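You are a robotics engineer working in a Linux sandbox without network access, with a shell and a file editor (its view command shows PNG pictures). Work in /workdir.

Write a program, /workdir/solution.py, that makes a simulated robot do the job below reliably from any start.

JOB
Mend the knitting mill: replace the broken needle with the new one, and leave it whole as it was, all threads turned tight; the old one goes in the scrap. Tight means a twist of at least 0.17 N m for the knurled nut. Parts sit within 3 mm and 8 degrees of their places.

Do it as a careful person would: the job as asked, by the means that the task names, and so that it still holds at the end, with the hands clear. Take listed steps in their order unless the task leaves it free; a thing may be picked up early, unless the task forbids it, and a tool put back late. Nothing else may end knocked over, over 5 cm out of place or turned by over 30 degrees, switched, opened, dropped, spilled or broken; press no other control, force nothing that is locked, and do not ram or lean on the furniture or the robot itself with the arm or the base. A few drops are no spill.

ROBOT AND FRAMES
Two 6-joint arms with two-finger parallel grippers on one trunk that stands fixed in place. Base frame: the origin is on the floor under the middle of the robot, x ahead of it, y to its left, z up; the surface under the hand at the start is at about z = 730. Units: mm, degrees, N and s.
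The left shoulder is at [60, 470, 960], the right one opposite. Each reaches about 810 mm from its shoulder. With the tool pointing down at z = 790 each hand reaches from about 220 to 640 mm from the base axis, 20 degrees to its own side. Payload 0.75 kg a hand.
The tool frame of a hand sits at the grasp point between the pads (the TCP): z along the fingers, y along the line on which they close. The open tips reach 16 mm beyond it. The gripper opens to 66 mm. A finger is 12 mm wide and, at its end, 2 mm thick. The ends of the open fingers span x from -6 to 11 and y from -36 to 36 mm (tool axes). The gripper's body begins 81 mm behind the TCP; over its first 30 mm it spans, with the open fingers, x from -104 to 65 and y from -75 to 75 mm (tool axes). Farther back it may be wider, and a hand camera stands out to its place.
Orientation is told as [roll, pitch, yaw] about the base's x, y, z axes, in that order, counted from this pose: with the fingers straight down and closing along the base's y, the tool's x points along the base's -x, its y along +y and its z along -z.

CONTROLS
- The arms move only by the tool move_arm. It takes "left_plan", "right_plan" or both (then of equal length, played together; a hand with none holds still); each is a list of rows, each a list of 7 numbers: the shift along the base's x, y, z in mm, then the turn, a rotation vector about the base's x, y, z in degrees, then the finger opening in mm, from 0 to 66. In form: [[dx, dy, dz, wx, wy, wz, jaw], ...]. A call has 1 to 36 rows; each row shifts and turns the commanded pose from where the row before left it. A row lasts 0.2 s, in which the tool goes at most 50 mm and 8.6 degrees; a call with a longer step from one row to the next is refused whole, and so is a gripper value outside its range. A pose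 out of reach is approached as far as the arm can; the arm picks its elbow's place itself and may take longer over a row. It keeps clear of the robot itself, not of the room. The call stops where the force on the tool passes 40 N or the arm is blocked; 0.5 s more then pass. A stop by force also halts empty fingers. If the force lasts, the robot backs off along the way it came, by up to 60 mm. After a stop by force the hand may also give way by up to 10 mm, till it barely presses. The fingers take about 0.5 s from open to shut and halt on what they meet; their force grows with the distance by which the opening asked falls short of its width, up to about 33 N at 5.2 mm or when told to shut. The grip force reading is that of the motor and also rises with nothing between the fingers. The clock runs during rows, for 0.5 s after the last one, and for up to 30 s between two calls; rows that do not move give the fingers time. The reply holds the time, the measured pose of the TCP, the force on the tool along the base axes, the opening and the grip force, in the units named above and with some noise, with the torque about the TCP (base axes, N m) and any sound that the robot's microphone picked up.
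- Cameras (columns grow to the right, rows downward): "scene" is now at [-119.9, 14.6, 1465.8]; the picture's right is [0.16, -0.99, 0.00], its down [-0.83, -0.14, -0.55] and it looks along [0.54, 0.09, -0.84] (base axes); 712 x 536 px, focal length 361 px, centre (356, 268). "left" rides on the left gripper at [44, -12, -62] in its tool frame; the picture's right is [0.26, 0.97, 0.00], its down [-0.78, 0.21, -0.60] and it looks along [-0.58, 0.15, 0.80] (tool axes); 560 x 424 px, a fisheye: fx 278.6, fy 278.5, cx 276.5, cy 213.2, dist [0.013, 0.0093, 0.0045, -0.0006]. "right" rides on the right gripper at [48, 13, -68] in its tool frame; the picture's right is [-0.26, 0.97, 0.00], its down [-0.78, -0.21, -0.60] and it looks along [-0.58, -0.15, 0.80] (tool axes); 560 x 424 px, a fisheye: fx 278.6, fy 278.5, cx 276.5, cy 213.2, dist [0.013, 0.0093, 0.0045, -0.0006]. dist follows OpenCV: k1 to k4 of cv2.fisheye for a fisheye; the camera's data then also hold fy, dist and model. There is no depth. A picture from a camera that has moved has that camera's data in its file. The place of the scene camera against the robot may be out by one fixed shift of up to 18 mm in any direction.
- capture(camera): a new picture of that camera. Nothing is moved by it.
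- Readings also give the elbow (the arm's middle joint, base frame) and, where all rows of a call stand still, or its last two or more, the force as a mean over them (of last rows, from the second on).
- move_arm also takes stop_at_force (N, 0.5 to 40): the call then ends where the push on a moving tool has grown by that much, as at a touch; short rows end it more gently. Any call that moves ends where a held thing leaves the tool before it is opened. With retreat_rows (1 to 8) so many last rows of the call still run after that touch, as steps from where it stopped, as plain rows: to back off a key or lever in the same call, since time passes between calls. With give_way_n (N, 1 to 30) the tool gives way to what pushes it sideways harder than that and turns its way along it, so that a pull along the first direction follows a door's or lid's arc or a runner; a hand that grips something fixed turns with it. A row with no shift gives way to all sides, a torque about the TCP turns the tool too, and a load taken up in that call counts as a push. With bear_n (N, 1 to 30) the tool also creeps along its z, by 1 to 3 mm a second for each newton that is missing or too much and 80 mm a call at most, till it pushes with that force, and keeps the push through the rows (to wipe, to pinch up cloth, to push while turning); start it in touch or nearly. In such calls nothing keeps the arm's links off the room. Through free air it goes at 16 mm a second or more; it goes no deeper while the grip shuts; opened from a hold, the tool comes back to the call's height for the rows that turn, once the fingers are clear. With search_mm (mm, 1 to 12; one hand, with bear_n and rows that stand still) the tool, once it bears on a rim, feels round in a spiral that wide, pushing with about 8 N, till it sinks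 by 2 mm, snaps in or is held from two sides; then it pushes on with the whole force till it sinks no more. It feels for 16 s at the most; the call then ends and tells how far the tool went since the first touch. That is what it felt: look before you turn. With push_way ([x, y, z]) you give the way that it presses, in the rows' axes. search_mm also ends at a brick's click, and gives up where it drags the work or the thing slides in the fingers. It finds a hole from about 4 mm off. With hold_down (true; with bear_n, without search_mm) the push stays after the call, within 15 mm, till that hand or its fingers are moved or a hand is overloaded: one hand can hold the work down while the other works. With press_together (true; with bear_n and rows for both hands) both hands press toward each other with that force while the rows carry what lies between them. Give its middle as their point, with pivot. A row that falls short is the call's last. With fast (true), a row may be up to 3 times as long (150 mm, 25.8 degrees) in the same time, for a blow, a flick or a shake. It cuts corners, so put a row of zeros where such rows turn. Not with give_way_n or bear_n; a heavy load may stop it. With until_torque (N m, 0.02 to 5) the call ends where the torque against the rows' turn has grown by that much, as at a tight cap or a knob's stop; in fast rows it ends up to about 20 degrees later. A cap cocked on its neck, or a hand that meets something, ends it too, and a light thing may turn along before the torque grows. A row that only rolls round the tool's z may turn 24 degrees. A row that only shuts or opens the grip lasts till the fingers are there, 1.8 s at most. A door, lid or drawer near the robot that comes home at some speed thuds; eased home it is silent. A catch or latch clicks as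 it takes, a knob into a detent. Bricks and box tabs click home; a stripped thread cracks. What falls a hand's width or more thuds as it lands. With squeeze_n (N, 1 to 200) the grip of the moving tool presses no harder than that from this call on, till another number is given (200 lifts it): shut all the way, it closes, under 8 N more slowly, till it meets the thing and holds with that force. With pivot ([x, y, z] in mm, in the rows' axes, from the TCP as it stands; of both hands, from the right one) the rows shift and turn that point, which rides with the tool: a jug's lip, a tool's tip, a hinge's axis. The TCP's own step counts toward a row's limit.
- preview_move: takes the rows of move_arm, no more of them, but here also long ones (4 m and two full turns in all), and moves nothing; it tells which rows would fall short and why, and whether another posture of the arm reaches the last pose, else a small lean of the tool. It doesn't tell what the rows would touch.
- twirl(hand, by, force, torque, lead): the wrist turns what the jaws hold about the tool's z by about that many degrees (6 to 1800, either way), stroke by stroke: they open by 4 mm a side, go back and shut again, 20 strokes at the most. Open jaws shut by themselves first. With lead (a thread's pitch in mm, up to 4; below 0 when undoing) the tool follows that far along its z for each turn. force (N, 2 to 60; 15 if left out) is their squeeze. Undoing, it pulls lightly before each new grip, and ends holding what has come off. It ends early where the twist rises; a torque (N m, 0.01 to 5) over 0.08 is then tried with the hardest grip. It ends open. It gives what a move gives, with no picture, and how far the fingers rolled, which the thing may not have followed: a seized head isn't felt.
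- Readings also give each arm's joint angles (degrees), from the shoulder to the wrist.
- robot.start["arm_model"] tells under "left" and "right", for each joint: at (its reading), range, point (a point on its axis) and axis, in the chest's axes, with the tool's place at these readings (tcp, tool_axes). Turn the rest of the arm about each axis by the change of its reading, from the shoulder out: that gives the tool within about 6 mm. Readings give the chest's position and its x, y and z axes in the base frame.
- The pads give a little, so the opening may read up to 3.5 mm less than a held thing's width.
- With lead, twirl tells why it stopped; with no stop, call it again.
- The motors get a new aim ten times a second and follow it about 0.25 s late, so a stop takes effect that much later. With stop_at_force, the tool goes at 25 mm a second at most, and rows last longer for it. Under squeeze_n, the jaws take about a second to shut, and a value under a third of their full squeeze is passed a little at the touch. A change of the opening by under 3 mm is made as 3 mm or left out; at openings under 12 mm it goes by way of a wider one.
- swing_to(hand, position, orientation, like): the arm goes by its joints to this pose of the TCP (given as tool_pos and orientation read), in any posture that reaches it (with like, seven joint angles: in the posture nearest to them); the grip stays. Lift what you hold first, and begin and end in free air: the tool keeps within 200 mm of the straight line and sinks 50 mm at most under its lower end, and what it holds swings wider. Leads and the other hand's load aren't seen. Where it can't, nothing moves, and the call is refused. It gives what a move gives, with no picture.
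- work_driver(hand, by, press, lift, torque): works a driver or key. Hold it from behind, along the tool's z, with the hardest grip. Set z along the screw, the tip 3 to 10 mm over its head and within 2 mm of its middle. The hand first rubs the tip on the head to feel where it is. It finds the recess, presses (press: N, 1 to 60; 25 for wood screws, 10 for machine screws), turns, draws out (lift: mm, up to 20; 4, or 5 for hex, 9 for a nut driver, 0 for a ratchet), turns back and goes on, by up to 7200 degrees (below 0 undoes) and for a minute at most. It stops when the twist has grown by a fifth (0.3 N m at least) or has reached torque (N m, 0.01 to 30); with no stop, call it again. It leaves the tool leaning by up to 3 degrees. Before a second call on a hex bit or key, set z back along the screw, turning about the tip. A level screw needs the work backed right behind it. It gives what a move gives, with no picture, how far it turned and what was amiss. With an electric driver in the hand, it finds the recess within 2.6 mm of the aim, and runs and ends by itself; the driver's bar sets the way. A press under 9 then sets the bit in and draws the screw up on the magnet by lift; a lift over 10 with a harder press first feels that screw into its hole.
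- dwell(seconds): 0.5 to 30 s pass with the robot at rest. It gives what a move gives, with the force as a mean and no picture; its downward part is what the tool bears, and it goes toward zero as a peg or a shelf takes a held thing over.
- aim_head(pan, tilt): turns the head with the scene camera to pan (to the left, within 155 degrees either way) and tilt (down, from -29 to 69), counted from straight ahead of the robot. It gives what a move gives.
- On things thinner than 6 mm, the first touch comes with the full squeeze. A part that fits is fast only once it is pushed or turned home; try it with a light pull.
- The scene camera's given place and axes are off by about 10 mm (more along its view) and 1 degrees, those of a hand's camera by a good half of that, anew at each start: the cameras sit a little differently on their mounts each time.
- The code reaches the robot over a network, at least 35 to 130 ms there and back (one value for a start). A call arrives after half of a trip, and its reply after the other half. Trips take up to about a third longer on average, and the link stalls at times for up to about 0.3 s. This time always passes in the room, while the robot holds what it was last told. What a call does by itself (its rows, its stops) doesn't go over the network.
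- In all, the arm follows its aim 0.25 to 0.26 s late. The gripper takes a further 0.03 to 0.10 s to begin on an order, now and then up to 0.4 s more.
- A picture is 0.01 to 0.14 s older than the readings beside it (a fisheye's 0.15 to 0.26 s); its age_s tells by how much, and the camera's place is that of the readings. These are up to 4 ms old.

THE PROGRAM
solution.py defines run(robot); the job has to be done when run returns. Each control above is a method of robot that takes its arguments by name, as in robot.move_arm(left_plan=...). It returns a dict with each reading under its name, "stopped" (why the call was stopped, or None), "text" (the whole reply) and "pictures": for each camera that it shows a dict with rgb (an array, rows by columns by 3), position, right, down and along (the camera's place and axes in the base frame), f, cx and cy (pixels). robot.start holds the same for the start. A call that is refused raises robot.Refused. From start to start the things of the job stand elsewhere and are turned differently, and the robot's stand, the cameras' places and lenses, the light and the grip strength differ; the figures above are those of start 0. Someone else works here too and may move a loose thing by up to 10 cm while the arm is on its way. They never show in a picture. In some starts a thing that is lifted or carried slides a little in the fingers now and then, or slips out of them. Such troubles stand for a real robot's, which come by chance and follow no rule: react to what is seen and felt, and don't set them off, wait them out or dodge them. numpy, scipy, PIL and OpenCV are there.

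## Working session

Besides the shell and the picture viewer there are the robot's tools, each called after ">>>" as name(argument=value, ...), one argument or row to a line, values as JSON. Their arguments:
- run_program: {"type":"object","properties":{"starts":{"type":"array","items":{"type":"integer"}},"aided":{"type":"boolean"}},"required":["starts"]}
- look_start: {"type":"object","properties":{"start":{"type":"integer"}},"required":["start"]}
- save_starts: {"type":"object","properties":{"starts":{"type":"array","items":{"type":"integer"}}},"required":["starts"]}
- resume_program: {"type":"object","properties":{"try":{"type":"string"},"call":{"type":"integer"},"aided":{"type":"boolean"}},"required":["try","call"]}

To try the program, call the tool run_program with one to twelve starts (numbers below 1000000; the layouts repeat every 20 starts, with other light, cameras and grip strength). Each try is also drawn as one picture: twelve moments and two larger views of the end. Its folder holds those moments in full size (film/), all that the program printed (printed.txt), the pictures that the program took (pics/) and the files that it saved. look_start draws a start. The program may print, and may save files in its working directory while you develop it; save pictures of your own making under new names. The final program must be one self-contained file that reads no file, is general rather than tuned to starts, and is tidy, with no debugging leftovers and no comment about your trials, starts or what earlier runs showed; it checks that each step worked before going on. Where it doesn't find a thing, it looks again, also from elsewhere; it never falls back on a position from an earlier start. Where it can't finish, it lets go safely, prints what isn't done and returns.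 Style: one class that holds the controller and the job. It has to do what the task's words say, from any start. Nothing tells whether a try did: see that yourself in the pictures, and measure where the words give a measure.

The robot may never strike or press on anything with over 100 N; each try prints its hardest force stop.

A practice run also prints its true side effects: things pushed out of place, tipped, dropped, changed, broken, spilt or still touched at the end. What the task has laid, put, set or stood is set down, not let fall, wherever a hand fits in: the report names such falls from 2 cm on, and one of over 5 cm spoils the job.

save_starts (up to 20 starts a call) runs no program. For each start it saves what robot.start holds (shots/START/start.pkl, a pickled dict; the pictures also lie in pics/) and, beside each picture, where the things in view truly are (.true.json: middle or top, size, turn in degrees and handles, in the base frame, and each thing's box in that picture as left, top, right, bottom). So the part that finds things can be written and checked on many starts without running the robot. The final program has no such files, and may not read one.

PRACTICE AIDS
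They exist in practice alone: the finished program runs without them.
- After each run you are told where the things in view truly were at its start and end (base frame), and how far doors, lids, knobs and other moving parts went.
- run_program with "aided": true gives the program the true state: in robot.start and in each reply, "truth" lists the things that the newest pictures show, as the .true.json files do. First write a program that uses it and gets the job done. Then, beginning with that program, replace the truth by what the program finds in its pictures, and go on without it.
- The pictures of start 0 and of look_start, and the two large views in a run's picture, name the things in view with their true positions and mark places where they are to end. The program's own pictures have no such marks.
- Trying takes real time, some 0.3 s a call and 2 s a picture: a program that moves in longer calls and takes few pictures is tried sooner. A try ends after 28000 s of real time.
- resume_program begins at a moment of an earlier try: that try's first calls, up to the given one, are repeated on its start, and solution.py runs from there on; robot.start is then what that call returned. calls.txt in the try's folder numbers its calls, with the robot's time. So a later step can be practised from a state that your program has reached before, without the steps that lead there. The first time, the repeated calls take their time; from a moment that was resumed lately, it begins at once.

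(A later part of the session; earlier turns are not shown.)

```bash
cd /workdir && ls && wc -l src/*.py dev/*.py && cat dev/s8.py && cat src/b_parts.py
```

```text
dev
pics
runs
shots
solution.py
src
start0
tmp
   246 src/a_geo.py
   126 src/b_parts.py
   165 src/c_vis.py
   226 src/d_core.py
   134 src/e_move.py
   248 src/f_skill.py
   194 src/g_job.py
    42 dev/ba.py
    56 dev/base.py
    10 dev/build.py
     1 dev/ex.py
    16 dev/f1.py
    90 dev/fit.py
    23 dev/id2.py
    30 dev/id3.py
    14 dev/id4.py
    11 dev/id5.py
    11 dev/id6.py
    13 dev/ident.py
    16 dev/lay.py
    10 dev/lay2.py
    39 dev/model.py
    22 dev/mont.py
    17 dev/plot.py
     9 dev/s1.py
    40 dev/s2.py
    17 dev/s3.py
    26 dev/s4.py
    13 dev/s5.py
    23 dev/s6.py
    25 dev/s7.py
     4 dev/s8.py
     9 dev/t1.py
    16 dev/t10.py
     9 dev/t11.py
    14 dev/t12.py
    17 dev/t2.py
    32 dev/t3.py
    24 dev/t4.py
    14 dev/t5.py
    12 dev/t6.py
    23 dev/t7.py
    38 dev/tools.py
    11 dev/v.py
   215 dev/vis.py
    82 dev/wrap.py
     9 dev/z.py
  2442 total
def script(m):
    m.things['old needle'].parent='tray'; m.loosen('stand',8,5)
    for f,n in ((m.fit_needle,'new needle'),(m.fit_ring,'ring'),(m.do_up_nut,'left nut')):
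        f(n); m.mark(n+' done')
def needle_shape(colour):
    """Origin at the foot of the shank, x towards the butt."""
    solids = [box(colour, -4, 4, 2.45, 0, 52.3), box(colour, -4, -0.9, 2.45, 52.3, 72), box(colour, 4, 12, 2.45, 29, 33.5)]
    return solids + ([box(colour, -0.9, 3.5, 2.45, 64, 72)] if colour == WHITE else [])


def mill_shape(empty_slot=None):
    """Origin on the table under the middle of the ring, x towards the yarn guide."""
    cylinder = [63.4 * turn("z", a)[:2, 0] for a in range(15, 360, 30)]
    solids = [tube(PURPLE, 0, 0, 68, 78.2, 8, 84), plate(CREAM, cylinder, 10, 78), box(PURPLE, 87.2, 109, 10.8, 58, 84)]
    for side in (-1, 1):
        solids += [box(PURPLE, 75, 105.7, 12.7, 63.5, 84, turn("z", 90 * side)),
                   tube(STEEL, 0, 94 * side, 0, 3, 84, 99, False)]
    return solids + [hull(WHITE, put(slot_pose(k), s.corners)) for k in range(12) if k != empty_slot
                     for s in needle_shape(WHITE)]


def ring_shape():
    lugs = [box(PINK, 75, 106, 13, 0, 6, turn("z", a)) for a in (90, 270)]
    tabs = [box(PINK, 71.3, 76.8, 13.6, 6, 27.5, turn("z", a)) for a in (40, 220)]
    return [tube(PINK, 0, 0, 56.6, 80, 0, 6)] + lugs + tabs


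def nut_shape():
    return [tube(BLACK, 0, 0, 0, 11.5, 11.5, 20), tube(BLACK, 0, 0, 0, 7.5, 0, 11.5)]


def guide_shape():
    return [box(TEAL, -7.6, 7.6, 7.6, 20.3, 62), box(TEAL, -6.1, 6.1, 6.1, 0, 20.3),
            box(TEAL, -34, -7.6, 5.7, 47.8, 55), tube(TEAL, -34, 0, 2.8, 7, 47.8, 55)]


def rounded(half_length, half_width, radius):
    corner = [(half_length - radius + radius * np.cos(a), half_width - radius + radius * np.sin(a))
              for a in np.radians([0, 30, 60, 90])]
    return [(sx * x, sy * y) for sx, sy in ((1, 1), (-1, 1), (-1, -1), (1, -1)) for x, y in corner[::sx * sy]]


def plate(colour, outline, z0, z1):
    n = len(outline)
    return prism(colour, outline, z0, z1, edges=[(k + i, k + (i + 1) % n) for k in (0, n) for i in range(n)])


def stand_shape():
    return [plate(WOOD, rounded(40, 30, 8), 0, 7.5), box(WOOD, -11, 11, 9.5, 7.5, 28, edges=[])]


def tray_shape():
    outer, inner = rounded(63.4, 43.8, 11), rounded(60.4, 40.8, 8)
    walls = [prism(RED, [outer[i - 1], outer[i], inner[i], inner[i - 1]], 0, 27, edges=[(0, 1), (4, 5)])
             for i in range(len(outer))]
    return [prism(RED, inner, 0, 3, edges=[])] + walls


def finger_shape(opening):
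    solids = []
    for side in (-1, 1):
        blade = [(8.4, 0, 16), (8.4, 1.84, 16), (-1.45, -0.08, 15.8), (-26.9, 7.06, -54), (18.4, 6.28, -38),
                 (18.9, 26, -38), (-23.9, 22, -54), (-0.95, 2.84, 14.8)]
        knuckle = [(x, y, z) for y in (6.5, 27.5) for x, z in
                   ((19.8, -38), (24.8, -43), (26.3, -50), (25.3, -56), (19.8, -60), (-27.2, -58), (-27.2, -53))]
        root = [(x, y, z) for x in (-18, 20) for y in (7, 28) for z in (-95, -58)]
        for corners, edges in ((blade, [(0, 2), (2, 3), (1, 5), (0, 4)]), (knuckle, []), (root, [])):
            solids.append(hull(FINGER, (np.array(corners) + [0, opening / 2, 0]) * [1, side, 1], edges))
    return solids


def palm_shape():
    return [box(FINGER, -24, 30, 75, -122, -81), box(FINGER, -32, 36, 36, -215, -81),
            box(FINGER, -106, -24, 23, -136, -94), box(FINGER, 26, 66, 26, -92, -60)]


def slot_pose(k):
    return turn("z", 30 * k) @ pose((50, 0, 50))


def grasp(point, yaw, lean):
    """Pose of a tool that points down at a point, leaning back from the direction yaw."""
    return flat(*point, yaw) @ turn("y", -lean) @ DOWN


def lying(shape, T):
    """Pose in which a shape, turned like T, touches a level surface with its middle over the origin."""
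    corners = put(T, np.concatenate([s.corners for s in shape]))
    return pose(-np.r_[(corners.min(0) + corners.max(0))[:2] / 2, corners[:, 2].min()]) @ T


def make_things():
    """Each thing with its shape, its ways to rest on the table and the turn after which it looks the same.

    A part also has its grasps, its width and the opening of the fingers for it. Over its seat it has the height
    at which it is clear of all else, that of the seat's mouth, and one at which it has surely found the mouth.
    """
    def thing(shape, rests=(np.eye(4),), period=360, **part):
        return Record(shape=shape, rests=rests, period=period, parent=None, T=None, **part)

    things = {"mill": thing(mill_shape()), "stand": thing(stand_shape(), period=180), "tray": thing(tray_shape(), period=180)}
    things["guide"] = thing(guide_shape(), width=15, opening=28, clear=20, mouth=20, inside=15,
                            grasps=[grasp((0, 0, 54), yaw, lean) for yaw in (0, 180) for lean in range(-16, 50, 8)])
    things["ring"] = thing(ring_shape(), period=180, width=5, opening=13, clear=38, mouth=15, inside=7,
                           grasps=[turn("z", tab) @ grasp((74, 0, 28), yaw, lean)
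                                   for tab in (220, 40) for yaw in (90, -90) for lean in range(0, 50, 8)])
    for name in NUTS:
        things[name] = thing(nut_shape(), period=30, width=22, opening=38, clear=9, mouth=9, inside=6.5,
                             grasps=[grasp((0, 0, 22), yaw, 0) for yaw in range(0, 360, 30)])
    for name, colour in (("old needle", ORANGE), ("new needle", WHITE)):
        shape = needle_shape(colour)
        things[name] = thing(shape, [lying(shape, turn("x", a)) for a in (90, -90)],
                             width=4.5, opening=13, clear=28, mouth=28, inside=22,
                             grasps=[grasp((0, 0, 58), yaw, lean) for yaw in (0, 180) for lean in range(-16, 60, 8)])
    return things


NUTS = ("left nut", "right nut")
HOME = {"ring": pose((0, 0, 84)), "left nut": pose((0, 94, 90)), "right nut": pose((0, -94, 90)),
        "guide": pose((98, 0, 64))}
IN_STAND = pose((0, 0, 8))
PLATFORM = [box(FINGER, -200, 185, 600, 760, 836)]
PITCH, THREAD, STROKE = 1.0, 6.0, 165
TIGHT = 0.3  # N m
CELL = 5.0
GRID = [np.arange(190, 761, CELL), np.arange(-560, 561, CELL)]
FIT_NOISE = np.array([0.15, 0.15, 0.15, 0.1, 0.1, 0.1])
GOOD_FIT, SURE_FIT = 0.45, 0.6
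```

>>> resume_program(
  try="026_start0",
  call=263,
  aided=true,
)

```text
start 0: the program ran to its end; ended at 799 s after 150 calls; force stops 0; side effects: none; picture: runs/027_start0/film.png
truly, at the start (base frame, mm): knitting mill middle [319.0, 18.0, 779.0], turned -95.0 degrees; needle middle [311.0, -35.0, 816.0], turned -95.0 degrees; needle middle [339.0, -30.0, 816.0], turned -65.0 degrees; needle middle [360.0, -12.0, 816.0], turned -35.0 degrees; needle middle [369.0, 14.0, 816.0], turned -5.0 degrees; needle middle [364.0, 42.0, 816.0], turned 25.0 degrees; needle middle [346.0, 63.0, 816.0], turned 55.0 degrees; needle middle [320.0, 72.0, 816.0], turned 85.0 degrees; needle middle [292.0, 67.0, 816.0], turned 115.0 degrees; needle middle [473.0, -269.0, 774.0], turned -82.0 degrees; needle middle [262.0, 23.0, 816.0], turned 175.0 degrees; needle middle [267.0, -5.0, 816.0], turned -155.0 degrees; needle middle [285.0, -26.0, 816.0], turned -125.0 degrees; needle ring middle [315.0, 19.0, 828.0], turned -95.0 degrees; yarn guide middle [397.0, 12.0, 825.0], turned -95.0 degrees; knurled nut middle [323.0, 112.0, 830.0], turned -95.0 degrees
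truly, at the end (base frame, mm): knitting mill middle [321.0, 21.0, 779.0], turned -91.0 degrees; needle middle [317.0, -32.0, 816.0], turned -91.0 degrees; needle middle [343.0, -26.0, 816.0], turned -61.0 degrees; needle middle [364.0, -6.0, 816.0], turned -31.0 degrees; needle middle [371.0, 21.0, 816.0], turned -1.0 degrees; needle middle [364.0, 48.0, 816.0], turned 29.0 degrees; needle middle [345.0, 68.0, 816.0], turned 59.0 degrees; needle middle [318.0, 75.0, 816.0], turned 89.0 degrees; needle middle [291.0, 68.0, 816.0], turned 119.0 degrees; needle middle [271.0, 49.0, 816.0], turned 149.0 degrees; needle middle [264.0, 22.0, 816.0], turned 179.0 degrees; needle middle [270.0, -5.0, 816.0], turned -151.0 degrees; needle middle [290.0, -25.0, 816.0], turned -121.0 degrees; needle ring middle [317.0, 22.0, 828.0], turned -91.0 degrees; yarn guide middle [415.0, 36.0, 826.0], turned 179.0 degrees; knurled nut middle [319.0, 115.0, 830.0], turned -128.0 degrees
```

```bash
cd /workdir && cat runs/027*/notes.txt | cut -c1-220; cat runs/027*/printed.txt | tail -20; ls runs/027*
```

```text
265   82 stand [(np.float64(0.9923664122137404), 0), (np.float64(0.8442622950819673), 180)]
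265   82 pic 0 right stand True 0.99 1.02 [-0.9  4.7  0.3  0.1  0.   7.5]
265   82 grip right new needle [  0.   0.  58.  25.  -0. 178.] [ 20.  33.  97.  21.  49. -92.]
267   86 pic 1 right stand True 0.84 0.78 [-0.   0.2 -0.1  0.  -0.  -0. ]
274   94   draw -0.0 [-0.6 -0.1  5.6  0.   0.   0. ] [-0.1, 0.4, -7.7] 4.1
275   95   draw -0.0 [-1.9 -0.2 18.1  0.   0.   0.2] [0.5, 0.3, -8.2] 4.1
276   97   draw -0.0 [-3.3 -0.8 30.4  0.   0.1  0.1] [-1.4, -2.2, -7.8] 4.1
277   99   draw -0.0 [-4.6 -1.2 42.8  0.1  0.   0.1] [0.9, 0.0, -7.6] 4.1
281  114 pic 2 right mill True 0.61 0.33 [-0.5 -0.6  0.4 -0.1  0.   0. ]
281  114 pic 2 right new needle True 0.49 0.29 [-0.1  0.1 -0.1  0.2  0.1 -0. ]
283  118 pic 3 right mill True 0.57 0.32 [-0.   0.1 -0.1  0.  -0.   0. ]
283  118 pic 3 right new needle True 0.55 0.29 [-0.2  0.   0.   0.   0.2  0. ]
287  124 sink new needle (22, 2, 28) [ 0.2 -0.6 32.8  0.2 -0.  -0. ]
288  126   sink 0.0 [-0.8 -0.4 26.5 -0.2 -0.   0.1] [8.9, 31.2, -1.2]
289  129   sink 0.0 [-0.5 -0.7 26.3 -0.4  0.1 -0. ] [-3.0, -9.5, 4.4]
290  132   sink 2.0 [ 0.9  0.9 20.4  0.1 -0.1 -0.1] [2.3, 5.5, 5.3]
290  132 sink new needle (1, 4, 28) [ 0.9  0.9 20.4  0.1 -0.1 -0.1]
291  135   sink 0.0 [ 0.7 -0.1 14.3 -0.1 -0.  -0.3] [-0.7, -7.7, 2.3]
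292  138   sink 0.0 [ 0.3  0.7  7.   0.2  0.2 -0.1] [-4.9, -16.5, 1.6]
293  141   sink 0.0 [ 0.8  0.3  0.8 -0.  -0.1  0.1] [6.4, 23.7, 9.4]
297  151 pic 4 right mill True 0.61 0.35 [-0.1 -0.1  0.   0.  -0.  -0. ]
297  151 pic 4 right new needle True 0.83 0.39 [0.3 0.4 0.5 0.1 0.4 0.2]
297  151 seated new needle [0.3 0.4 0.5 0.1 0.4 0.2]
297  151 == mark new needle done t 598.2
297  151 grip left ring [ 57.  48.  28.  -0.  -0. -50.] [  4.  26. 119.  -0.  35.   5.]
300  160 pic 5 left ring True 0.76 0.78 [ 1.4 -2.9 -2.6  0.4  0.3 -0.1]
311  172   draw -0.0 [-0.4 -1.   3.4 -0.2  0.2  0. ] [-1.2, 0.5, -10.5] 5.2
312  173   draw -2.0 [ 1.8 -1.8 10.3 -0.1 -0.5 -0. ] [11.1, 2.2, -10.2] 5.2
315  181 pic 6 left mill True 0.63 0.45 [ 0.7 -2.2  2.6 -0.3 -0.2 -0.1]
315  181 pic 6 left ring True 0.61 0.67 [ 0.  -0.1 -0.3  0.4  0.  -0. ]
318  185 pic 7 left mill True 0.56 0.49 [-0.  -0.1  0.3 -0.  -0.  -0. ]
318  185 pic 7 left ring True 0.65 0.63 [ 0.  -0.  -0.1  0.   0.   0. ]
323  193 sink ring (7, 2, 15) [ 0.   0.5 19.2  0.1  0.1  0.1]
324  194   sink 0.0 [ 0.5 -0.4  9.8  0.  -0.1  0.1] [2.3, -2.1, 5.2]
325  195   sink 0.0 [ 0.3 -0.4  4.2  0.1  0.1  0.1] [-0.9, 2.7, 3.5]
325  195 sink ring (1, 4, 15) [ 0.3 -0.4  4.2  0.1  0.1  0.1]
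326  198   sink 0.0 [ 0.3 -0.9  0.3 -0.  -0.2  0. ] [5.3, -4.3, 6.9]
330  210 pic 8 left mill True 0.72 0.57 [ 0.2 -0.3  0.3 -0.1 -0.   0. ]
330  210 pic 8 left ring True 0.83 0.74 [ 0.3 -0.5 -0.   0.   0.3 -0. ]
330  210 seated ring [ 0.3 -0.4 -0.   0.   0.3 -0. ]
330  210 == mark ring done t 649.6
330  210 grip left left nut [   0.    0.   22.   -0.   -0. -150.] [-43.  28. 116.  -0.  36.  10.]
332  214 pic 9 left left nut True 0.81 0.57 [ 1.5  1.2 -0.5  0.1 -0.1  0.1]
337  220   draw -0.0 [-1.7  0.3  6.9 -0.1 -0.  -0.2] [7.6, -5.7, -9.1] 21.5
338  221   draw -0.0 [-2.   0.  19.5  0.1 -0.2 -0.1] [1.6, -1.2, -10.1] 21.5
341  228 pic 10 left mill True 0.62 0.57 [ 0.5 -1.   0.7 -0.1 -0.  -0. ]
341  228 pic 10 left left nut True 0.89 0.84 [-0.1  0.  -0.1 -0.   0.1 -0. ]
343  231 pic 11 left mill True 0.63 0.53 [ 0. -0.  0.  0.  0.  0.]
343  231 pic 11 left left nut True 0.83 0.79 [-0. -0. -0. -0.  0. -0.]
343  231 sink left nut (6.5, 2, 9) [-0.9 -0.2 13.2 -0.1  0.3  0. ]
344  233   sink 0.0 [-1.1 -0.7  8.4 -0.2  0.4 -0.2] [-1.3, 1.5, 7.4]
345  236   sink 0.0 [-1.  -0.7  8.2 -0.2  0.4 -0.2] [-3.1, 4.7, 11.2]
346  239   sink 2.0 [-1.3 -0.9  7.6 -0.2  0.5 -0.2] [1.1, -0.7, 17.0]
348  243 pic 12 left mill True 0.66 0.57 [ 0.1 -0.1  0.1  0.   0.   0. ]
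348  243 pic 12 left left nut True 0.95 1.0 [ 0.  0. -0.  0.  0. -0.]
351  248 sink left nut (6.5, 2, 9) [-0.3 -0.  13.  -0.   0.   0. ]
352  250   sink 0.0 [ 0.   1.   7.8  0.1  0.2 -0.2] [0.9, -1.2, 5.5]
353  253   sink 0.0 [ 0.7  1.   5.7  0.2  0.1 -0.1] [-1.2, 1.9, 9.1]
354  259 first left [ -0.8  94.6 118.2   0.3   0.2 145.9] F [-2.6, 1.9, 8.8] o 21.5 33.1 e [ 0.05  0.14 -0.19  0.18 -0.4  -0.01]
354  259 == mark nut started t 682.9
357  264 pic 13 left mill True 0.67 0.45 [-0.5 -0.2  0.1 -0.1 -0.1 -0.1]
360  267     true knurled nut [323.0, 112.0, 836.0] 90.0 0 [825.0, 846.0]
361  269 shut left [ -0.3  95.1 114.2   0.3   0.1 114.5] F [-3.5, 3.2, 5.2] o 22.2 5.5 e [-0.02 -0.27  0.04  0.16 -0.22 -0.33]
361  269 == mark shut 0 t 693.9
362  285 stroke True [-0.15, -0.01, 0.06] 165 left [ -0.6  94.8 113.2   0.3  -0.1 146.1] F [-0.5, 0.8, 1.5] o 22.2 5.1 e [ 0.11 -0.37 -0.02 -0.03 -0.06  0.32]
365  290 pic 14 left mill True 0.68 0.46 [ 0.2 -0.2 -0.1 -0.1 -0.  -0. ]
366  291     true knurled nut [323.0, 112.0, 835.0] 123.0 0 [825.0, 846.0]
367  293 shut left [ -0.7  94.4 110.7   0.6  -0.2 115. ] F [1.7, 0.0, 5.8] o 20.7 10.0 e [-0.01 -0.35  0.18 -0.12 -0.18  0.03]
367  293 == mark shut 1 t 708.8
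368  311 stroke True [0.28, 0.11, -0.07] 165 left [ -0.6  94.6 109.7   0.6  -0.4 146. ] F [5.1, -6.3, 3.8] o 20.7 9.5 e [-0.03 -0.41  0.06 -0.16  0.06  0.3 ]
371  318 pic 15 left mill True 0.64 0.45 [-0.3  0.   0.1 -0.1 -0.   0.3]
374  321     true knurled nut [323.0, 112.0, 834.0] 156.0 0 [824.0, 845.0]
375  322 shut left [ -0.8  96.3 111.    0.7  -0.1 114.4] F [1.6, 0.2, 3.8] o 21.8 7.8 e [-0.17 -0.16 -0.15  0.06 -0.2  -0.05]
375  322 == mark shut 2 t 725.5
376  340 stroke True [0.28, 0.16, -0.03] 165 left [ -2.2  96.  109.5   1.   -0.5 145.5] F [0.6, -2.3, 8.5] o 21.8 6.7 e [ 0.01 -0.38 -0.13  0.04 -0.3   0.06]
379  345 pic 16 left mill True 0.63 0.43 [ 0.3  0.5  0.1 -0.1 -0.   0.8]
381  347     true knurled nut [321.0, 113.0, 833.0] -172.0 0 [823.0, 844.0]
382  349 shut left [ -1.6  96.6 109.6   0.3  -0.3 113.6] F [1.0, -0.6, 6.5] o 22.2 3.5 e [ 0.06 -0.11 -0.59 -0.23  0.43  0.22]
382  349 == mark shut 3 t 741.2
383  368 stroke True [-0.14, -0.02, 0.14] 165 left [ -2.4  97.1 108.8   1.   -0.7 144.8] F [-4.6, 5.7, 3.2] o 21.8 8.6 e [ 0.04 -0.39 -0.28 -0.06 -0.2   0.32]
386  373 pic 17 left mill True 0.63 0.45 [-0.1  1.  -0.  -0.  -0.   0.5]
388  375     true knurled nut [320.0, 114.0, 832.0] -142.0 0 [822.0, 843.0]
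389  376 shut left [ -0.4  94.8 107.8   0.3  -0.2 112.9] F [-0.8, 2.2, 3.4] o 20.7 9.7 e [ 0.1  -0.47  0.08 -0.11  0.04  0.1 ]
389  376 == mark shut 4 t 756.5
390  390 stroke True [0.26, 0.16, -0.02] 165 left [ -0.8  95.  106.7   0.4  -0.2 144.3] F [3.0, -4.2, 0.9] o 20.4 9.6 e [ 0.11 -0.53 -0.07 -0.05  0.23  0.27]
393  399 pic 18 left mill True 0.61 0.42 [-0.2  0.9 -0.1 -0.  -0.   0.2]
394  400     true knurled nut [320.0, 115.0, 831.0] -111.0 0 [821.0, 842.0]
395  401 shut left [ -0.6  95.1 110.2   0.8  -0.2 113.1] F [-1.0, 2.3, 5.6] o 22.2 5.4 e [ 0.1  -0.19 -0.11  0.01 -0.13  0.03]
395  401 == mark shut 5 t 770.3
396  418 stroke True [-0.2, -0.05, 0.09] 165 left [ -0.6  94.9 109.    1.   -0.3 144.2] F [-4.6, 4.8, 3.2] o 21.8 5.2 e [ 0.05 -0.39 -0.03  0.18 -0.07  0.06]
399  424 pic 19 left mill True 0.62 0.42 [ 0.1 -0.   0.  -0.  -0.   0.2]
400  425     true knurled nut [320.0, 115.0, 831.0] -80.0 0 [820.0, 841.0]
401  426 shut left [ -1.9  96.4 106.2   0.3  -0.1 112.5] F [5.0, -5.3, 12.6] o 22.9 9.0 e [ 0.04 -0.24 -0.51  0.    0.37  0.03]
401  426 == mark shut 6 t 783.4
402  433   ! move_arm ['t: 784.8', 'stopped in row 3 (left hand): the torque grew by the amount asked; the commanded pose is now the measured one']
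402  433 stroke False [-0.07, 0.03, -0.26] -118 left [ -0.   96.6 106.4   0.    0.1  66.6] F [3.5, -4.1, 4.2] o 20.7 7.4 e [0. 0. 0. 0. 0. 0.]
405  440 pic 20 left mill True 0.61 0.49 [-0.4  1.8 -0.1  0.   0.   0.9]
408  442     true knitting mill [320.0, 22.0, 779.0] -91.0 0 [730.0, 829.0]
408  442     true knurled nut [318.0, 116.0, 830.0] -127.0 0 [820.0, 841.0]
409  449 == mark tighten t 793.9
410  455 torque 0.32 [0.21, 0.25, 0.28] -58.9
413  463 pic 21 left mill True 0.7 0.65 [ 0.6 -0.1 -0.2  0.  -0.   0.1]
413  463     true knitting mill [321.0, 21.0, 779.0] -91.0 0 [730.0, 829.0]
413  463     true knurled nut [319.0, 115.0, 830.0] -128.0 0 [820.0, 841.0]
413  463 == mark left nut done t 798.4
calls.txt
film
film.png
log.pkl
notes.txt
pics
printed.txt
solution.py
```

```bash
cd /workdir && cat src/a_geo.py src/c_vis.py
```

```text
"""Mend the knitting mill: strip it down to the needles, swap the broken one and build it up again.

Lengths are in mm and angles in degrees. A pose is a 4 x 4 matrix. The shapes of the parts are fitted to the
edges in the pictures, and a Kalman filter turns these fits into the true poses of the arms and the parts.
"""
from itertools import product
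from types import SimpleNamespace as Record

import cv2
import numpy as np
from scipy import ndimage
from scipy.spatial import ConvexHull
from scipy.spatial.transform import Rotation

HANDS = ("left", "right")
TABLE_Z = 730.0
UP = np.array([0.0, 0.0, 1.0])


# Poses

def turn(axis, angle):
    """Pose that turns about the x, y or z axis."""
    i = "xyz".index(axis)
    j, k = (i + 1) % 3, (i + 2) % 3
    T = np.eye(4)
    T[j, j] = T[k, k] = np.cos(np.radians(angle))
    T[k, j] = np.sin(np.radians(angle))
    T[j, k] = -T[k, j]
    return T


def pose(position, rotation=None):
    T = np.eye(4)
    T[:3, 3] = position
    if rotation is not None:
        T[:3, :3] = rotation
    return T


def flat(x, y, z, yaw=0.0):
    return pose((x, y, z)) @ turn("z", yaw)


def heading(T):
    return np.degrees(np.arctan2(T[1, 0], T[0, 0]))


def inv(T):
    return pose(-T[:3, :3].T @ T[:3, 3], T[:3, :3].T)


def put(T, points):
    return np.asarray(points, float) @ T[:3, :3].T + T[:3, 3]


def twist(d):
    """Pose, or stack of poses, from shifts and rotation vectors."""
    d = np.asarray(d, float)
    T = np.tile(np.eye(4), (*d.shape[:-1], 1, 1))
    T[..., :3, 3] = d[..., :3]
    T[..., :3, :3] = Rotation.from_rotvec(d[..., 3:], degrees=True).as_matrix()
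    return T


def untwist(T):
    return np.r_[T[:3, 3], Rotation.from_matrix(T[:3, :3]).as_rotvec(degrees=True)]


def gap(A, B):
    """Shift and turn, in the base's axes, that lead from pose A to pose B."""
    return untwist(pose(B[:3, 3] - A[:3, 3], B[:3, :3] @ A[:3, :3].T))


def moved(T, d):
    """Pose T shifted and turned by d in the base's axes."""
    return pose(T[:3, 3] + d[:3], twist(d)[:3, :3] @ T[:3, :3])


def raised(T, height):
    return pose((0, 0, height)) @ T


def norm(v):
    return np.linalg.norm(v, axis=-1)


def unit(v):
    return v / np.maximum(norm(v), 1e-9)[..., None]


# Arms: joints are waist, shoulder, elbow, forearm roll, wrist pitch and wrist roll

SHOULDER = {"left": np.array([60.0, 470.0, 960.0]), "right": np.array([60.0, -470.0, 960.0])}
UPPER_ARM, FOREARM, WRIST, CRANK = 305.94, 300.0, 199.7, 11.31
JOINT_LOW = np.array([-170, -60, 24, -150, 8, -170])
JOINT_HIGH = np.array([170, 66, 150, 150, 122, 170])
STIFFNESS = np.array([0.75, 2.1, 1.8, 0.175, 0.65, 0.175])  # N m a degree
DOWN = turn("y", 180)


def partner(hand):
    return HANDS[hand == "left"]


def bearing(hand, point):
    return np.degrees(np.arctan2(*(point - SHOULDER[hand])[1::-1]))


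def forward(hand, q):
    T = pose(SHOULDER[hand]) @ turn("z", q[0]) @ turn("y", q[1] + CRANK) @ pose((0, 0, UPPER_ARM))
    T = T @ turn("y", q[2] - CRANK) @ pose((0, 0, FOREARM))
    return T @ turn("z", q[3]) @ turn("y", q[4]) @ turn("z", q[5]) @ pose((0, 0, WRIST))


def inverse(hand, T):
    """Joint angles for a pose of the tool; the arm is stretched towards one that is too far."""
    w = T[:3, 3] - WRIST * T[:3, 2] - SHOULDER[hand]
    bend = np.arccos(np.clip((w @ w - UPPER_ARM ** 2 - FOREARM ** 2) / (2 * UPPER_ARM * FOREARM), -1, 1))
    lean = np.arctan2(norm(w[:2]), w[2]) - np.arctan2(FOREARM * np.sin(bend), UPPER_ARM + FOREARM * np.cos(bend))
    waist, lean, bend = np.degrees([np.arctan2(w[1], w[0]), lean, bend])
    R = inv(turn("z", waist) @ turn("y", lean + bend)) @ T
    wrist = np.degrees([np.arctan2(R[1, 2], R[0, 2]), np.arccos(np.clip(R[2, 2], -1, 1)), np.arctan2(R[2, 1], -R[2, 0])])
    return np.r_[waist, lean - CRANK, bend + CRANK, wrist]


def lags(q):
    """How far weight and friction keep each joint behind its aim, when it turns backwards and when forwards."""
    load = np.sin(np.radians([q[1] + CRANK, q[1] + q[2]])).sum()
    return np.array([[-0.13, -0.6 - 1.28 * load, -0.68, -0.08, -0.2, -0.2], [0.13, 0.35 - 0.38 * load, 0.08, 0.08, 0.07, 0.2]])


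def leeway(q):
    """Degrees to the nearest joint limit."""
    return min((q - JOINT_LOW).min(), (JOINT_HIGH - q).min())


def jacobian(hand, q, point):
    """Motion of a point of the tool, and turn of the tool, for one degree of each joint."""
    T = forward(hand, q) @ pose(point)
    return np.array([gap(T, forward(hand, q + d) @ pose(point)) for d in 0.01 * np.eye(6)]).T / 0.01


# Shapes: lists of convex solids and upright tubes

GREEN, PINK, PURPLE, TEAL, CREAM, WHITE, ORANGE, BLACK, WOOD, RED, STEEL, FINGER = range(12)


def hull(colour, corners, edges=None):
    """Convex solid; edges lists the corner pairs that show in pictures, all of them by default."""
    V = np.asarray(corners, float)
    planes = ConvexHull(V).equations
    planes = planes[np.unique(planes.round(5), axis=0, return_index=True)[1]]
    if edges is None:
        on = np.abs(V @ planes[:, :3].T + planes[:, 3]) < 1e-3
        edges = [(i, j) for i in range(len(V)) for j in range(i) if (on[i] & on[j]).sum() >= 2]
    centre = (V.min(0) + V.max(0)) / 2
    return Record(colour=colour, planes=planes, corners=V, lines=V[np.array(edges, int).reshape(-1, 2)],
                  centre=centre, radius=norm(V - centre).max())


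def prism(colour, outline, z0, z1, T=np.eye(4), edges=None):
    return hull(colour, put(T, [(x, y, z) for z in (z0, z1) for x, y in outline]), edges)


def box(colour, x0, x1, half_width, z0, z1, T=np.eye(4), edges=None):
    return prism(colour, [(x0, -half_width), (x1, -half_width), (x1, half_width), (x0, half_width)], z0, z1, T, edges)


def tube(colour, x, y, r0, r1, z0, z1, shows=True):
    a = np.linspace(0, 2 * np.pi, 97 if r1 > 30 else 33)
    rims = np.array([np.c_[x + r * np.cos(a), y + r * np.sin(a), 0 * a + z] for r in (r0, r1) if r for z in (z0, z1)])
    lines = np.stack([rims[:, :-1], rims[:, 1:]], 2).reshape(-1, 2, 3)
    return Record(colour=colour, planes=None, r0=r0, r1=r1, z0=z0, z1=z1, corners=lines[::2, 0],
                  lines=lines if shows else lines[:0], centre=np.array([x, y, (z0 + z1) / 2]),
                  radius=np.hypot(r1, (z1 - z0) / 2))


def along(lines, counts):
    """Points spread over line segments, about so many on each, and their tangents."""
    ends = np.cumsum(counts)
    at = np.arange(0.5, ends[-1])
    i = np.searchsorted(ends, at)
    span = lines[i, 1] - lines[i, 0]
    return lines[i, 1] - span * ((ends[i] - at) / counts[i])[:, None], unit(span)


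def skin(solids):
    """Points along the edges of the solids."""
    lines = np.concatenate([s.lines for s in solids])
    return np.concatenate([along(lines, norm(lines[:, 1] - lines[:, 0]) / 4)[0]] + [s.corners for s in solids])


def distance(solids, points, least):
    """About how far the nearest of the points is from the solids, if under least; below zero inside."""
    for s in solids:
        P = points[norm(points - s.centre) - s.radius < least]
        if not len(P):
            continue
        if s.planes is not None:
            least = min(least, (P @ s.planes[:, :3].T + s.planes[:, 3]).max(1).min())
        else:
            r = norm(P[:, :2] - s.centre[:2])
            least = min(least, np.max([r - s.r1, (s.r0 or -99) - r, s.z0 - P[:, 2], P[:, 2] - s.z1], 0).min())
    return least


def strike(s, origin, rays):
    """Distance and normal where rays meet a solid."""
    with np.errstate(all="ignore"):
        if s.planes is not None:
            slope = rays @ s.planes[:, :3].T
            t = -(s.planes[:, :3] @ origin + s.planes[:, 3]) / slope
            entries = np.where(slope < 0, t, -np.inf)
            enter, leave = entries.max(1), np.where(slope > 0, t, np.inf).min(1)
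            return np.where((0 < enter) & (enter < leave), enter, np.inf), s.planes[entries.argmax(1), :3]
        q = origin - s.centre * [1, 1, 0]
        a, b, c = norm(rays[:, :2]) ** 2, rays[:, :2] @ q[:2], q[:2] @ q[:2]
        t = np.c_[(-b - np.sqrt(b * b - a * (c - s.r1 ** 2))) / a, (-b + np.sqrt(b * b - a * (c - s.r0 ** 2))) / a,
                  (s.z0 - q[2]) / rays[:, 2], (s.z1 - q[2]) / rays[:, 2]]
        P = q + t[..., None] * rays[:, None]
        r, z = norm(P[..., :2]), P[..., 2]
        t = np.where((t > 0) & (r > s.r0 - 1e-4) & (r < s.r1 + 1e-4) & (z > s.z0 - 1e-4) & (z < s.z1 + 1e-4), t, np.inf)
        i, k = np.arange(len(rays)), t.argmin(1)
        normal = np.where((k < 2)[:, None], unit(P[i, k] * [1, 1, 0]), UP) * np.array([1, -1, -1, 1])[k, None]
        return t[i, k], normal


def cast(scene, rays):
    """Depth, colour, normal and scene index of what the rays meet; a scene lists solids with their pose."""
    depth, colour = np.full(len(rays), np.inf), np.full(len(rays), GREEN)
    normal, owner = np.zeros((len(rays), 3)), np.full(len(rays), len(scene))
    for index, (solids, T) in enumerate(scene):
        origin, local = inv(T)[:3, 3], rays @ T[:3, :3]
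        for s in solids:
            v = s.centre - origin
            beyond = v @ v - s.radius ** 2
            i = np.flatnonzero(local @ v > (np.sqrt(beyond) if beyond > 0 else -np.inf))
            if len(i):
                t, n = strike(s, origin, local[i])
                nearer = t < depth[i]
                i = i[nearer]
                depth[i], colour[i], normal[i], owner[i] = t[nearer], s.colour, n[nearer] @ T[:3, :3].T, index
    return depth, colour, normal, owner


# Pictures

def tones(rgb):
    """Brightness, redness and blueness, all logarithmic."""
    x = np.log(np.asarray(rgb, np.float32) + 20)
    return np.stack([x.mean(-1), x[..., 0] - x[..., 1], x[..., 2] - x[..., 1]], -1)


TABLE_RGB = np.array([75, 104, 86])
TONE = tones([TABLE_RGB, (190, 125, 150), (90, 35, 85), (45, 125, 125), (160, 155, 135), (205, 202, 195),
              (190, 135, 45), (55, 55, 57), (190, 150, 90), (130, 45, 40), (150, 150, 150), (58, 57, 57)])
SPREAD = np.float32([(.6, .13, .11), (.45, .14, .12), (.6, .25, .25), (.5, .25, .13), (.55, .09, .11), (.45, .09, .1),
                     (.5, .17, .3), (.5, .09, .09), (.45, .13, .2), (.5, .25, .17), (.7, .09, .09), (.55, .09, .09)])


def likeness(tone, colour):
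    return np.exp(-0.5 * (((tone - TONE[colour]) / SPREAD[colour]) ** 2).sum(-1))


def project(lens, P):
    if "dist" in lens:
        r = np.maximum(norm(P[..., :2]), 1e-6)
        a = np.arctan2(r, P[..., 2])
        scale = a * np.polyval([*lens["dist"][::-1], 1], a * a) / r
    else:
        scale = 1 / np.maximum(P[..., 2], 1e-6)
    return P[..., :2] * scale[..., None] * [lens["f"], lens.get("fy", lens["f"])] + [lens["cx"], lens["cy"]]


def rays_through(lens, pixels):
    xy = (pixels - [lens["cx"], lens["cy"]]) / [lens["f"], lens.get("fy", lens["f"])]
    if "dist" not in lens:
        return unit(np.c_[xy, np.ones(len(xy))])
    a = r = norm(xy)
    for _ in range(5):
        a = r / np.polyval([*lens["dist"][::-1], 1], a * a)
    return np.c_[unit(xy) * np.sin(a)[:, None], np.cos(a)]


def in_view(shot, P):
    size = np.array(shot.rgb.shape[1::-1])
    off = np.abs(project(shot.lens, P) - size / 2)
    return (P[..., 2] > 5) & (off < size / 2 - 5).all(-1) & (norm(off) < (300 if "dist" in shot.lens else np.inf))


def sample(image, pixels):
    return cv2.remap(image, np.float32(pixels), None, cv2.INTER_LINEAR, borderMode=cv2.BORDER_REPLICATE)


def colour_map(shot, colour, blur):
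    """How well each pixel matches a colour, compared with the colour that suits it best."""
    if shot.likeness is None:
        tone = tones(cv2.GaussianBlur(shot.rgb, (0, 0), 0.8))
        every = np.array([likeness(tone, c) for c in range(len(TONE))])
        shot.likeness = every / (every.max(0) + 0.05)
    return cv2.GaussianBlur(shot.likeness[colour], (0, 0), blur)


def outline(shot, own, T, others, spacing=4.0):
    """Samples of the visible edges of a thing at pose T: its points, their pixels, normals and side colours."""
    lens, eye, lines = shot.lens, inv(T)[:3, 3], []
    for solids, inner in own:
        for s in solids:
            lines.append(put(inner, s.lines))
            if s.planes is None and len(s.lines):
                v = (put(inv(inner), eye) - s.centre)[:2]
                a = np.arctan2(v[1], v[0]) + np.array([-1, 1]) * np.arccos(min(1, s.r1 / norm(v)))
                sides = s.centre[:2] + s.r1 * np.c_[np.cos(a), np.sin(a)]
                lines.append(put(inner, [[(*xy, s.z0), (*xy, s.z1)] for xy in sides]))
    lines = np.concatenate(lines)
    P, tangent = along(lines, norm(lines[:, 1] - lines[:, 0]) / norm(lines.mean(1) - eye) * lens["f"] / spacing)
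    C = put(T, P)
    far, pixels = norm(C), project(lens, C)
    tangent = project(lens, put(T, P + 0.2 * tangent)) - pixels
    keep = in_view(shot, C) & (norm(tangent) * far / lens["f"] > 0.05)
    P, far, pixels, normal = P[keep], far[keep], pixels[keep], unit(tangent[keep])[:, ::-1] * [-1, 1]
    probes = pixels + np.array([-1.3, -0.08, 0.08, 1.3])[:, None, None] * normal
    scene = [(solids, T @ inner) for solids, inner in own] + others
    depth, colour, facing, owner = [x.reshape(4, len(P), *x.shape[1:])
                                    for x in cast(scene, rays_through(lens, probes.reshape(-1, 2)))]
    slack = 0.6 + 0.004 * far
    seen = ((np.abs(depth[1:3] - far) < slack) & (owner[1:3] < len(own))).any(0) & (depth[1:3].min(0) > far - slack)
    seen &= (colour[0] == colour[1]) & (colour[2] == colour[3])
    seen &= (colour[1] != colour[2]) | ((facing[1] * facing[2]).sum(1) < 0.7)
    seen &= ~np.isin(colour[1:3], (BLACK, FINGER)).all(0)
    return Record(points=P[seen], pixels=pixels[seen], normal=normal[seen], a=colour[1, seen], b=colour[2, seen])


def match(shot, edge, reach):
    """Offset along each sample's normal to the likeliest edge in the picture, and a weight for it."""
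    t = np.arange(-reach - 2, reach + 2.01, 0.5)
    line = edge.pixels[:, None] + t[:, None] * edge.normal[:, None]
    profile = np.mean([sample(shot.rgb, line + k * edge.normal[:, None, ::-1] * [1, -1]) for k in (-1.2, 0, 1.2)], 0)
    tone, a, b = tones(profile), edge.a[:, None], edge.b[:, None]
    before, after = tone[:, :-8], tone[:, 8:]
    slope = norm(profile[:, 6:-2] + profile[:, 5:-3] - profile[:, 3:-5] - profile[:, 2:-6])
    like = np.maximum(likeness(before, a), 0.15 * (a == GREEN)) * np.maximum(likeness(after, b), 0.15 * (b == GREEN))
    right_way = (a == b) | (((after - before) * (TONE[b] - TONE[a]) * [1, 6, 6]).sum(-1) > 0)
    peak = slope >= ndimage.maximum_filter1d(slope, 3, mode="constant", cval=np.inf)
    score = peak * right_way * np.sqrt(like) * slope ** 2 / (slope ** 2 + 45 ** 2)
    t, i = t[4:-4], np.arange(len(line))
    k = (score * np.exp(-0.5 * (t / reach) ** 2)).argmax(1).clip(1, len(t) - 2)
    lo, mid, hi = slope[i, k - 1], slope[i, k], slope[i, k + 1]
    offset = t[k] + 0.5 * np.clip(0.5 * (lo - hi) / np.minimum(lo - 2 * mid + hi, -1e-6), -1, 1)
    return offset, np.clip(2.5 * score[i, k], 0, 1) * (score[i, k] > 0.05) * np.where(edge.a == edge.b, 0.4, 1)


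def refine(shot, own, T, others, prior, cov, reaches=(7, 4, 2.5, 2.5)):
    """Fit a thing's pose to the edges; share tells what part of its outline the picture confirms."""
    stiff = np.linalg.inv(cov)
    for reach in reaches:
        edge = outline(shot, own, T, others, 4.0 if reach > 3 else 3.0)
        border = edge.a != edge.b
        if border.sum() < 8:
            return Record(T=T, share=0.0, score=0.0)
        offset, weight = match(shot, edge, reach)
        goal = edge.pixels + offset[:, None] * edge.normal
        for scale in (0.6, 0.4, 0.3, 0.3):
            pixels = project(shot.lens, put(T, edge.points))
            J = np.array([((project(shot.lens, put(T @ D, edge.points)) - pixels) * edge.normal).sum(1)
                          for D in twist(1e-3 * np.eye(6))]).T / 1e-3
            rest = ((goal - pixels) * edge.normal).sum(1)
            w = weight / (1 + (rest / (scale * reach)) ** 2) ** 2 / (0.4 * reach) ** 2
            info, pull = J.T @ (J * w[:, None]), J.T @ (w * rest)
            step = np.linalg.solve(info + stiff, pull - stiff @ untwist(inv(prior) @ T))
            T = T @ twist(step)
    good = (weight > 0.2) & (np.abs(rest) < 0.8 + 0.2 * shot.lens["f"] / norm(put(T, edge.points)))
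    return Record(T=T, share=good[border].mean(), score=rate(shot, edge, T[None], 1.5)[0], info=info,
                  pull=pull - info @ step)


def rate(shot, edge, poses, width):
    """How well the colours on both sides of the edge samples agree with each of the poses; rare colours count more."""
    i = np.flatnonzero(edge.a != edge.b)
    pair = np.minimum(edge.a[i], edge.b[i]) * len(TONE) + np.maximum(edge.a[i], edge.b[i])
    i = i[np.argsort(pair, kind="stable")]
    ends = np.cumsum(np.bincount(pair)[np.sort(pair)] ** -0.5)
    i = i[np.searchsorted(ends, np.linspace(0, ends[-1], min(2 * len(i), 180)))]
    a, b, score = edge.a[i], edge.b[i], np.zeros(len(poses))
    pixels = project(shot.lens, edge.points[i] @ poses[:, :3, :3].transpose(0, 2, 1) + poses[:, None, :3, 3])
    for colour in set(a) | set(b):
        if (colour, width) not in shot.maps:
            shot.maps[colour, width] = colour_map(shot, colour, 0.6 * width)
        image, k = shot.maps[colour, width], (a == colour) | (b == colour)
        side = np.where(a[k] == colour, -width, width)[:, None] * edge.normal[i[k]]
        contrast = sample(image, pixels[:, k] + side) - sample(image, pixels[:, k] - side)
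        score += contrast.sum(1) * (0.4 if colour == GREEN else 1)
    return score / len(i)


def search(shot, own, T, others, cov, rng):
    """Narrow a cloud of poses round T down to the one whose outline suits the colours best."""
    edge = outline(shot, own, T, others)
    if (edge.a != edge.b).sum() < 8:
        return T
    cloud = rng.multivariate_normal(np.zeros(6), cov, 2500)
    best = T
    for width in (5, 4, 3, 2, 2):
        order = np.argsort(-rate(shot, edge, T @ twist(cloud), width))
        best, elite = T @ twist(cloud[order[0]]), cloud[order[:25]]
        scatter = rng.multivariate_normal(np.zeros(6), 0.6 * np.cov(elite.T) + 0.01 * cov, 700)
        cloud = np.r_[elite, elite[rng.integers(0, 10, 700)] + scatter]
    return best
```

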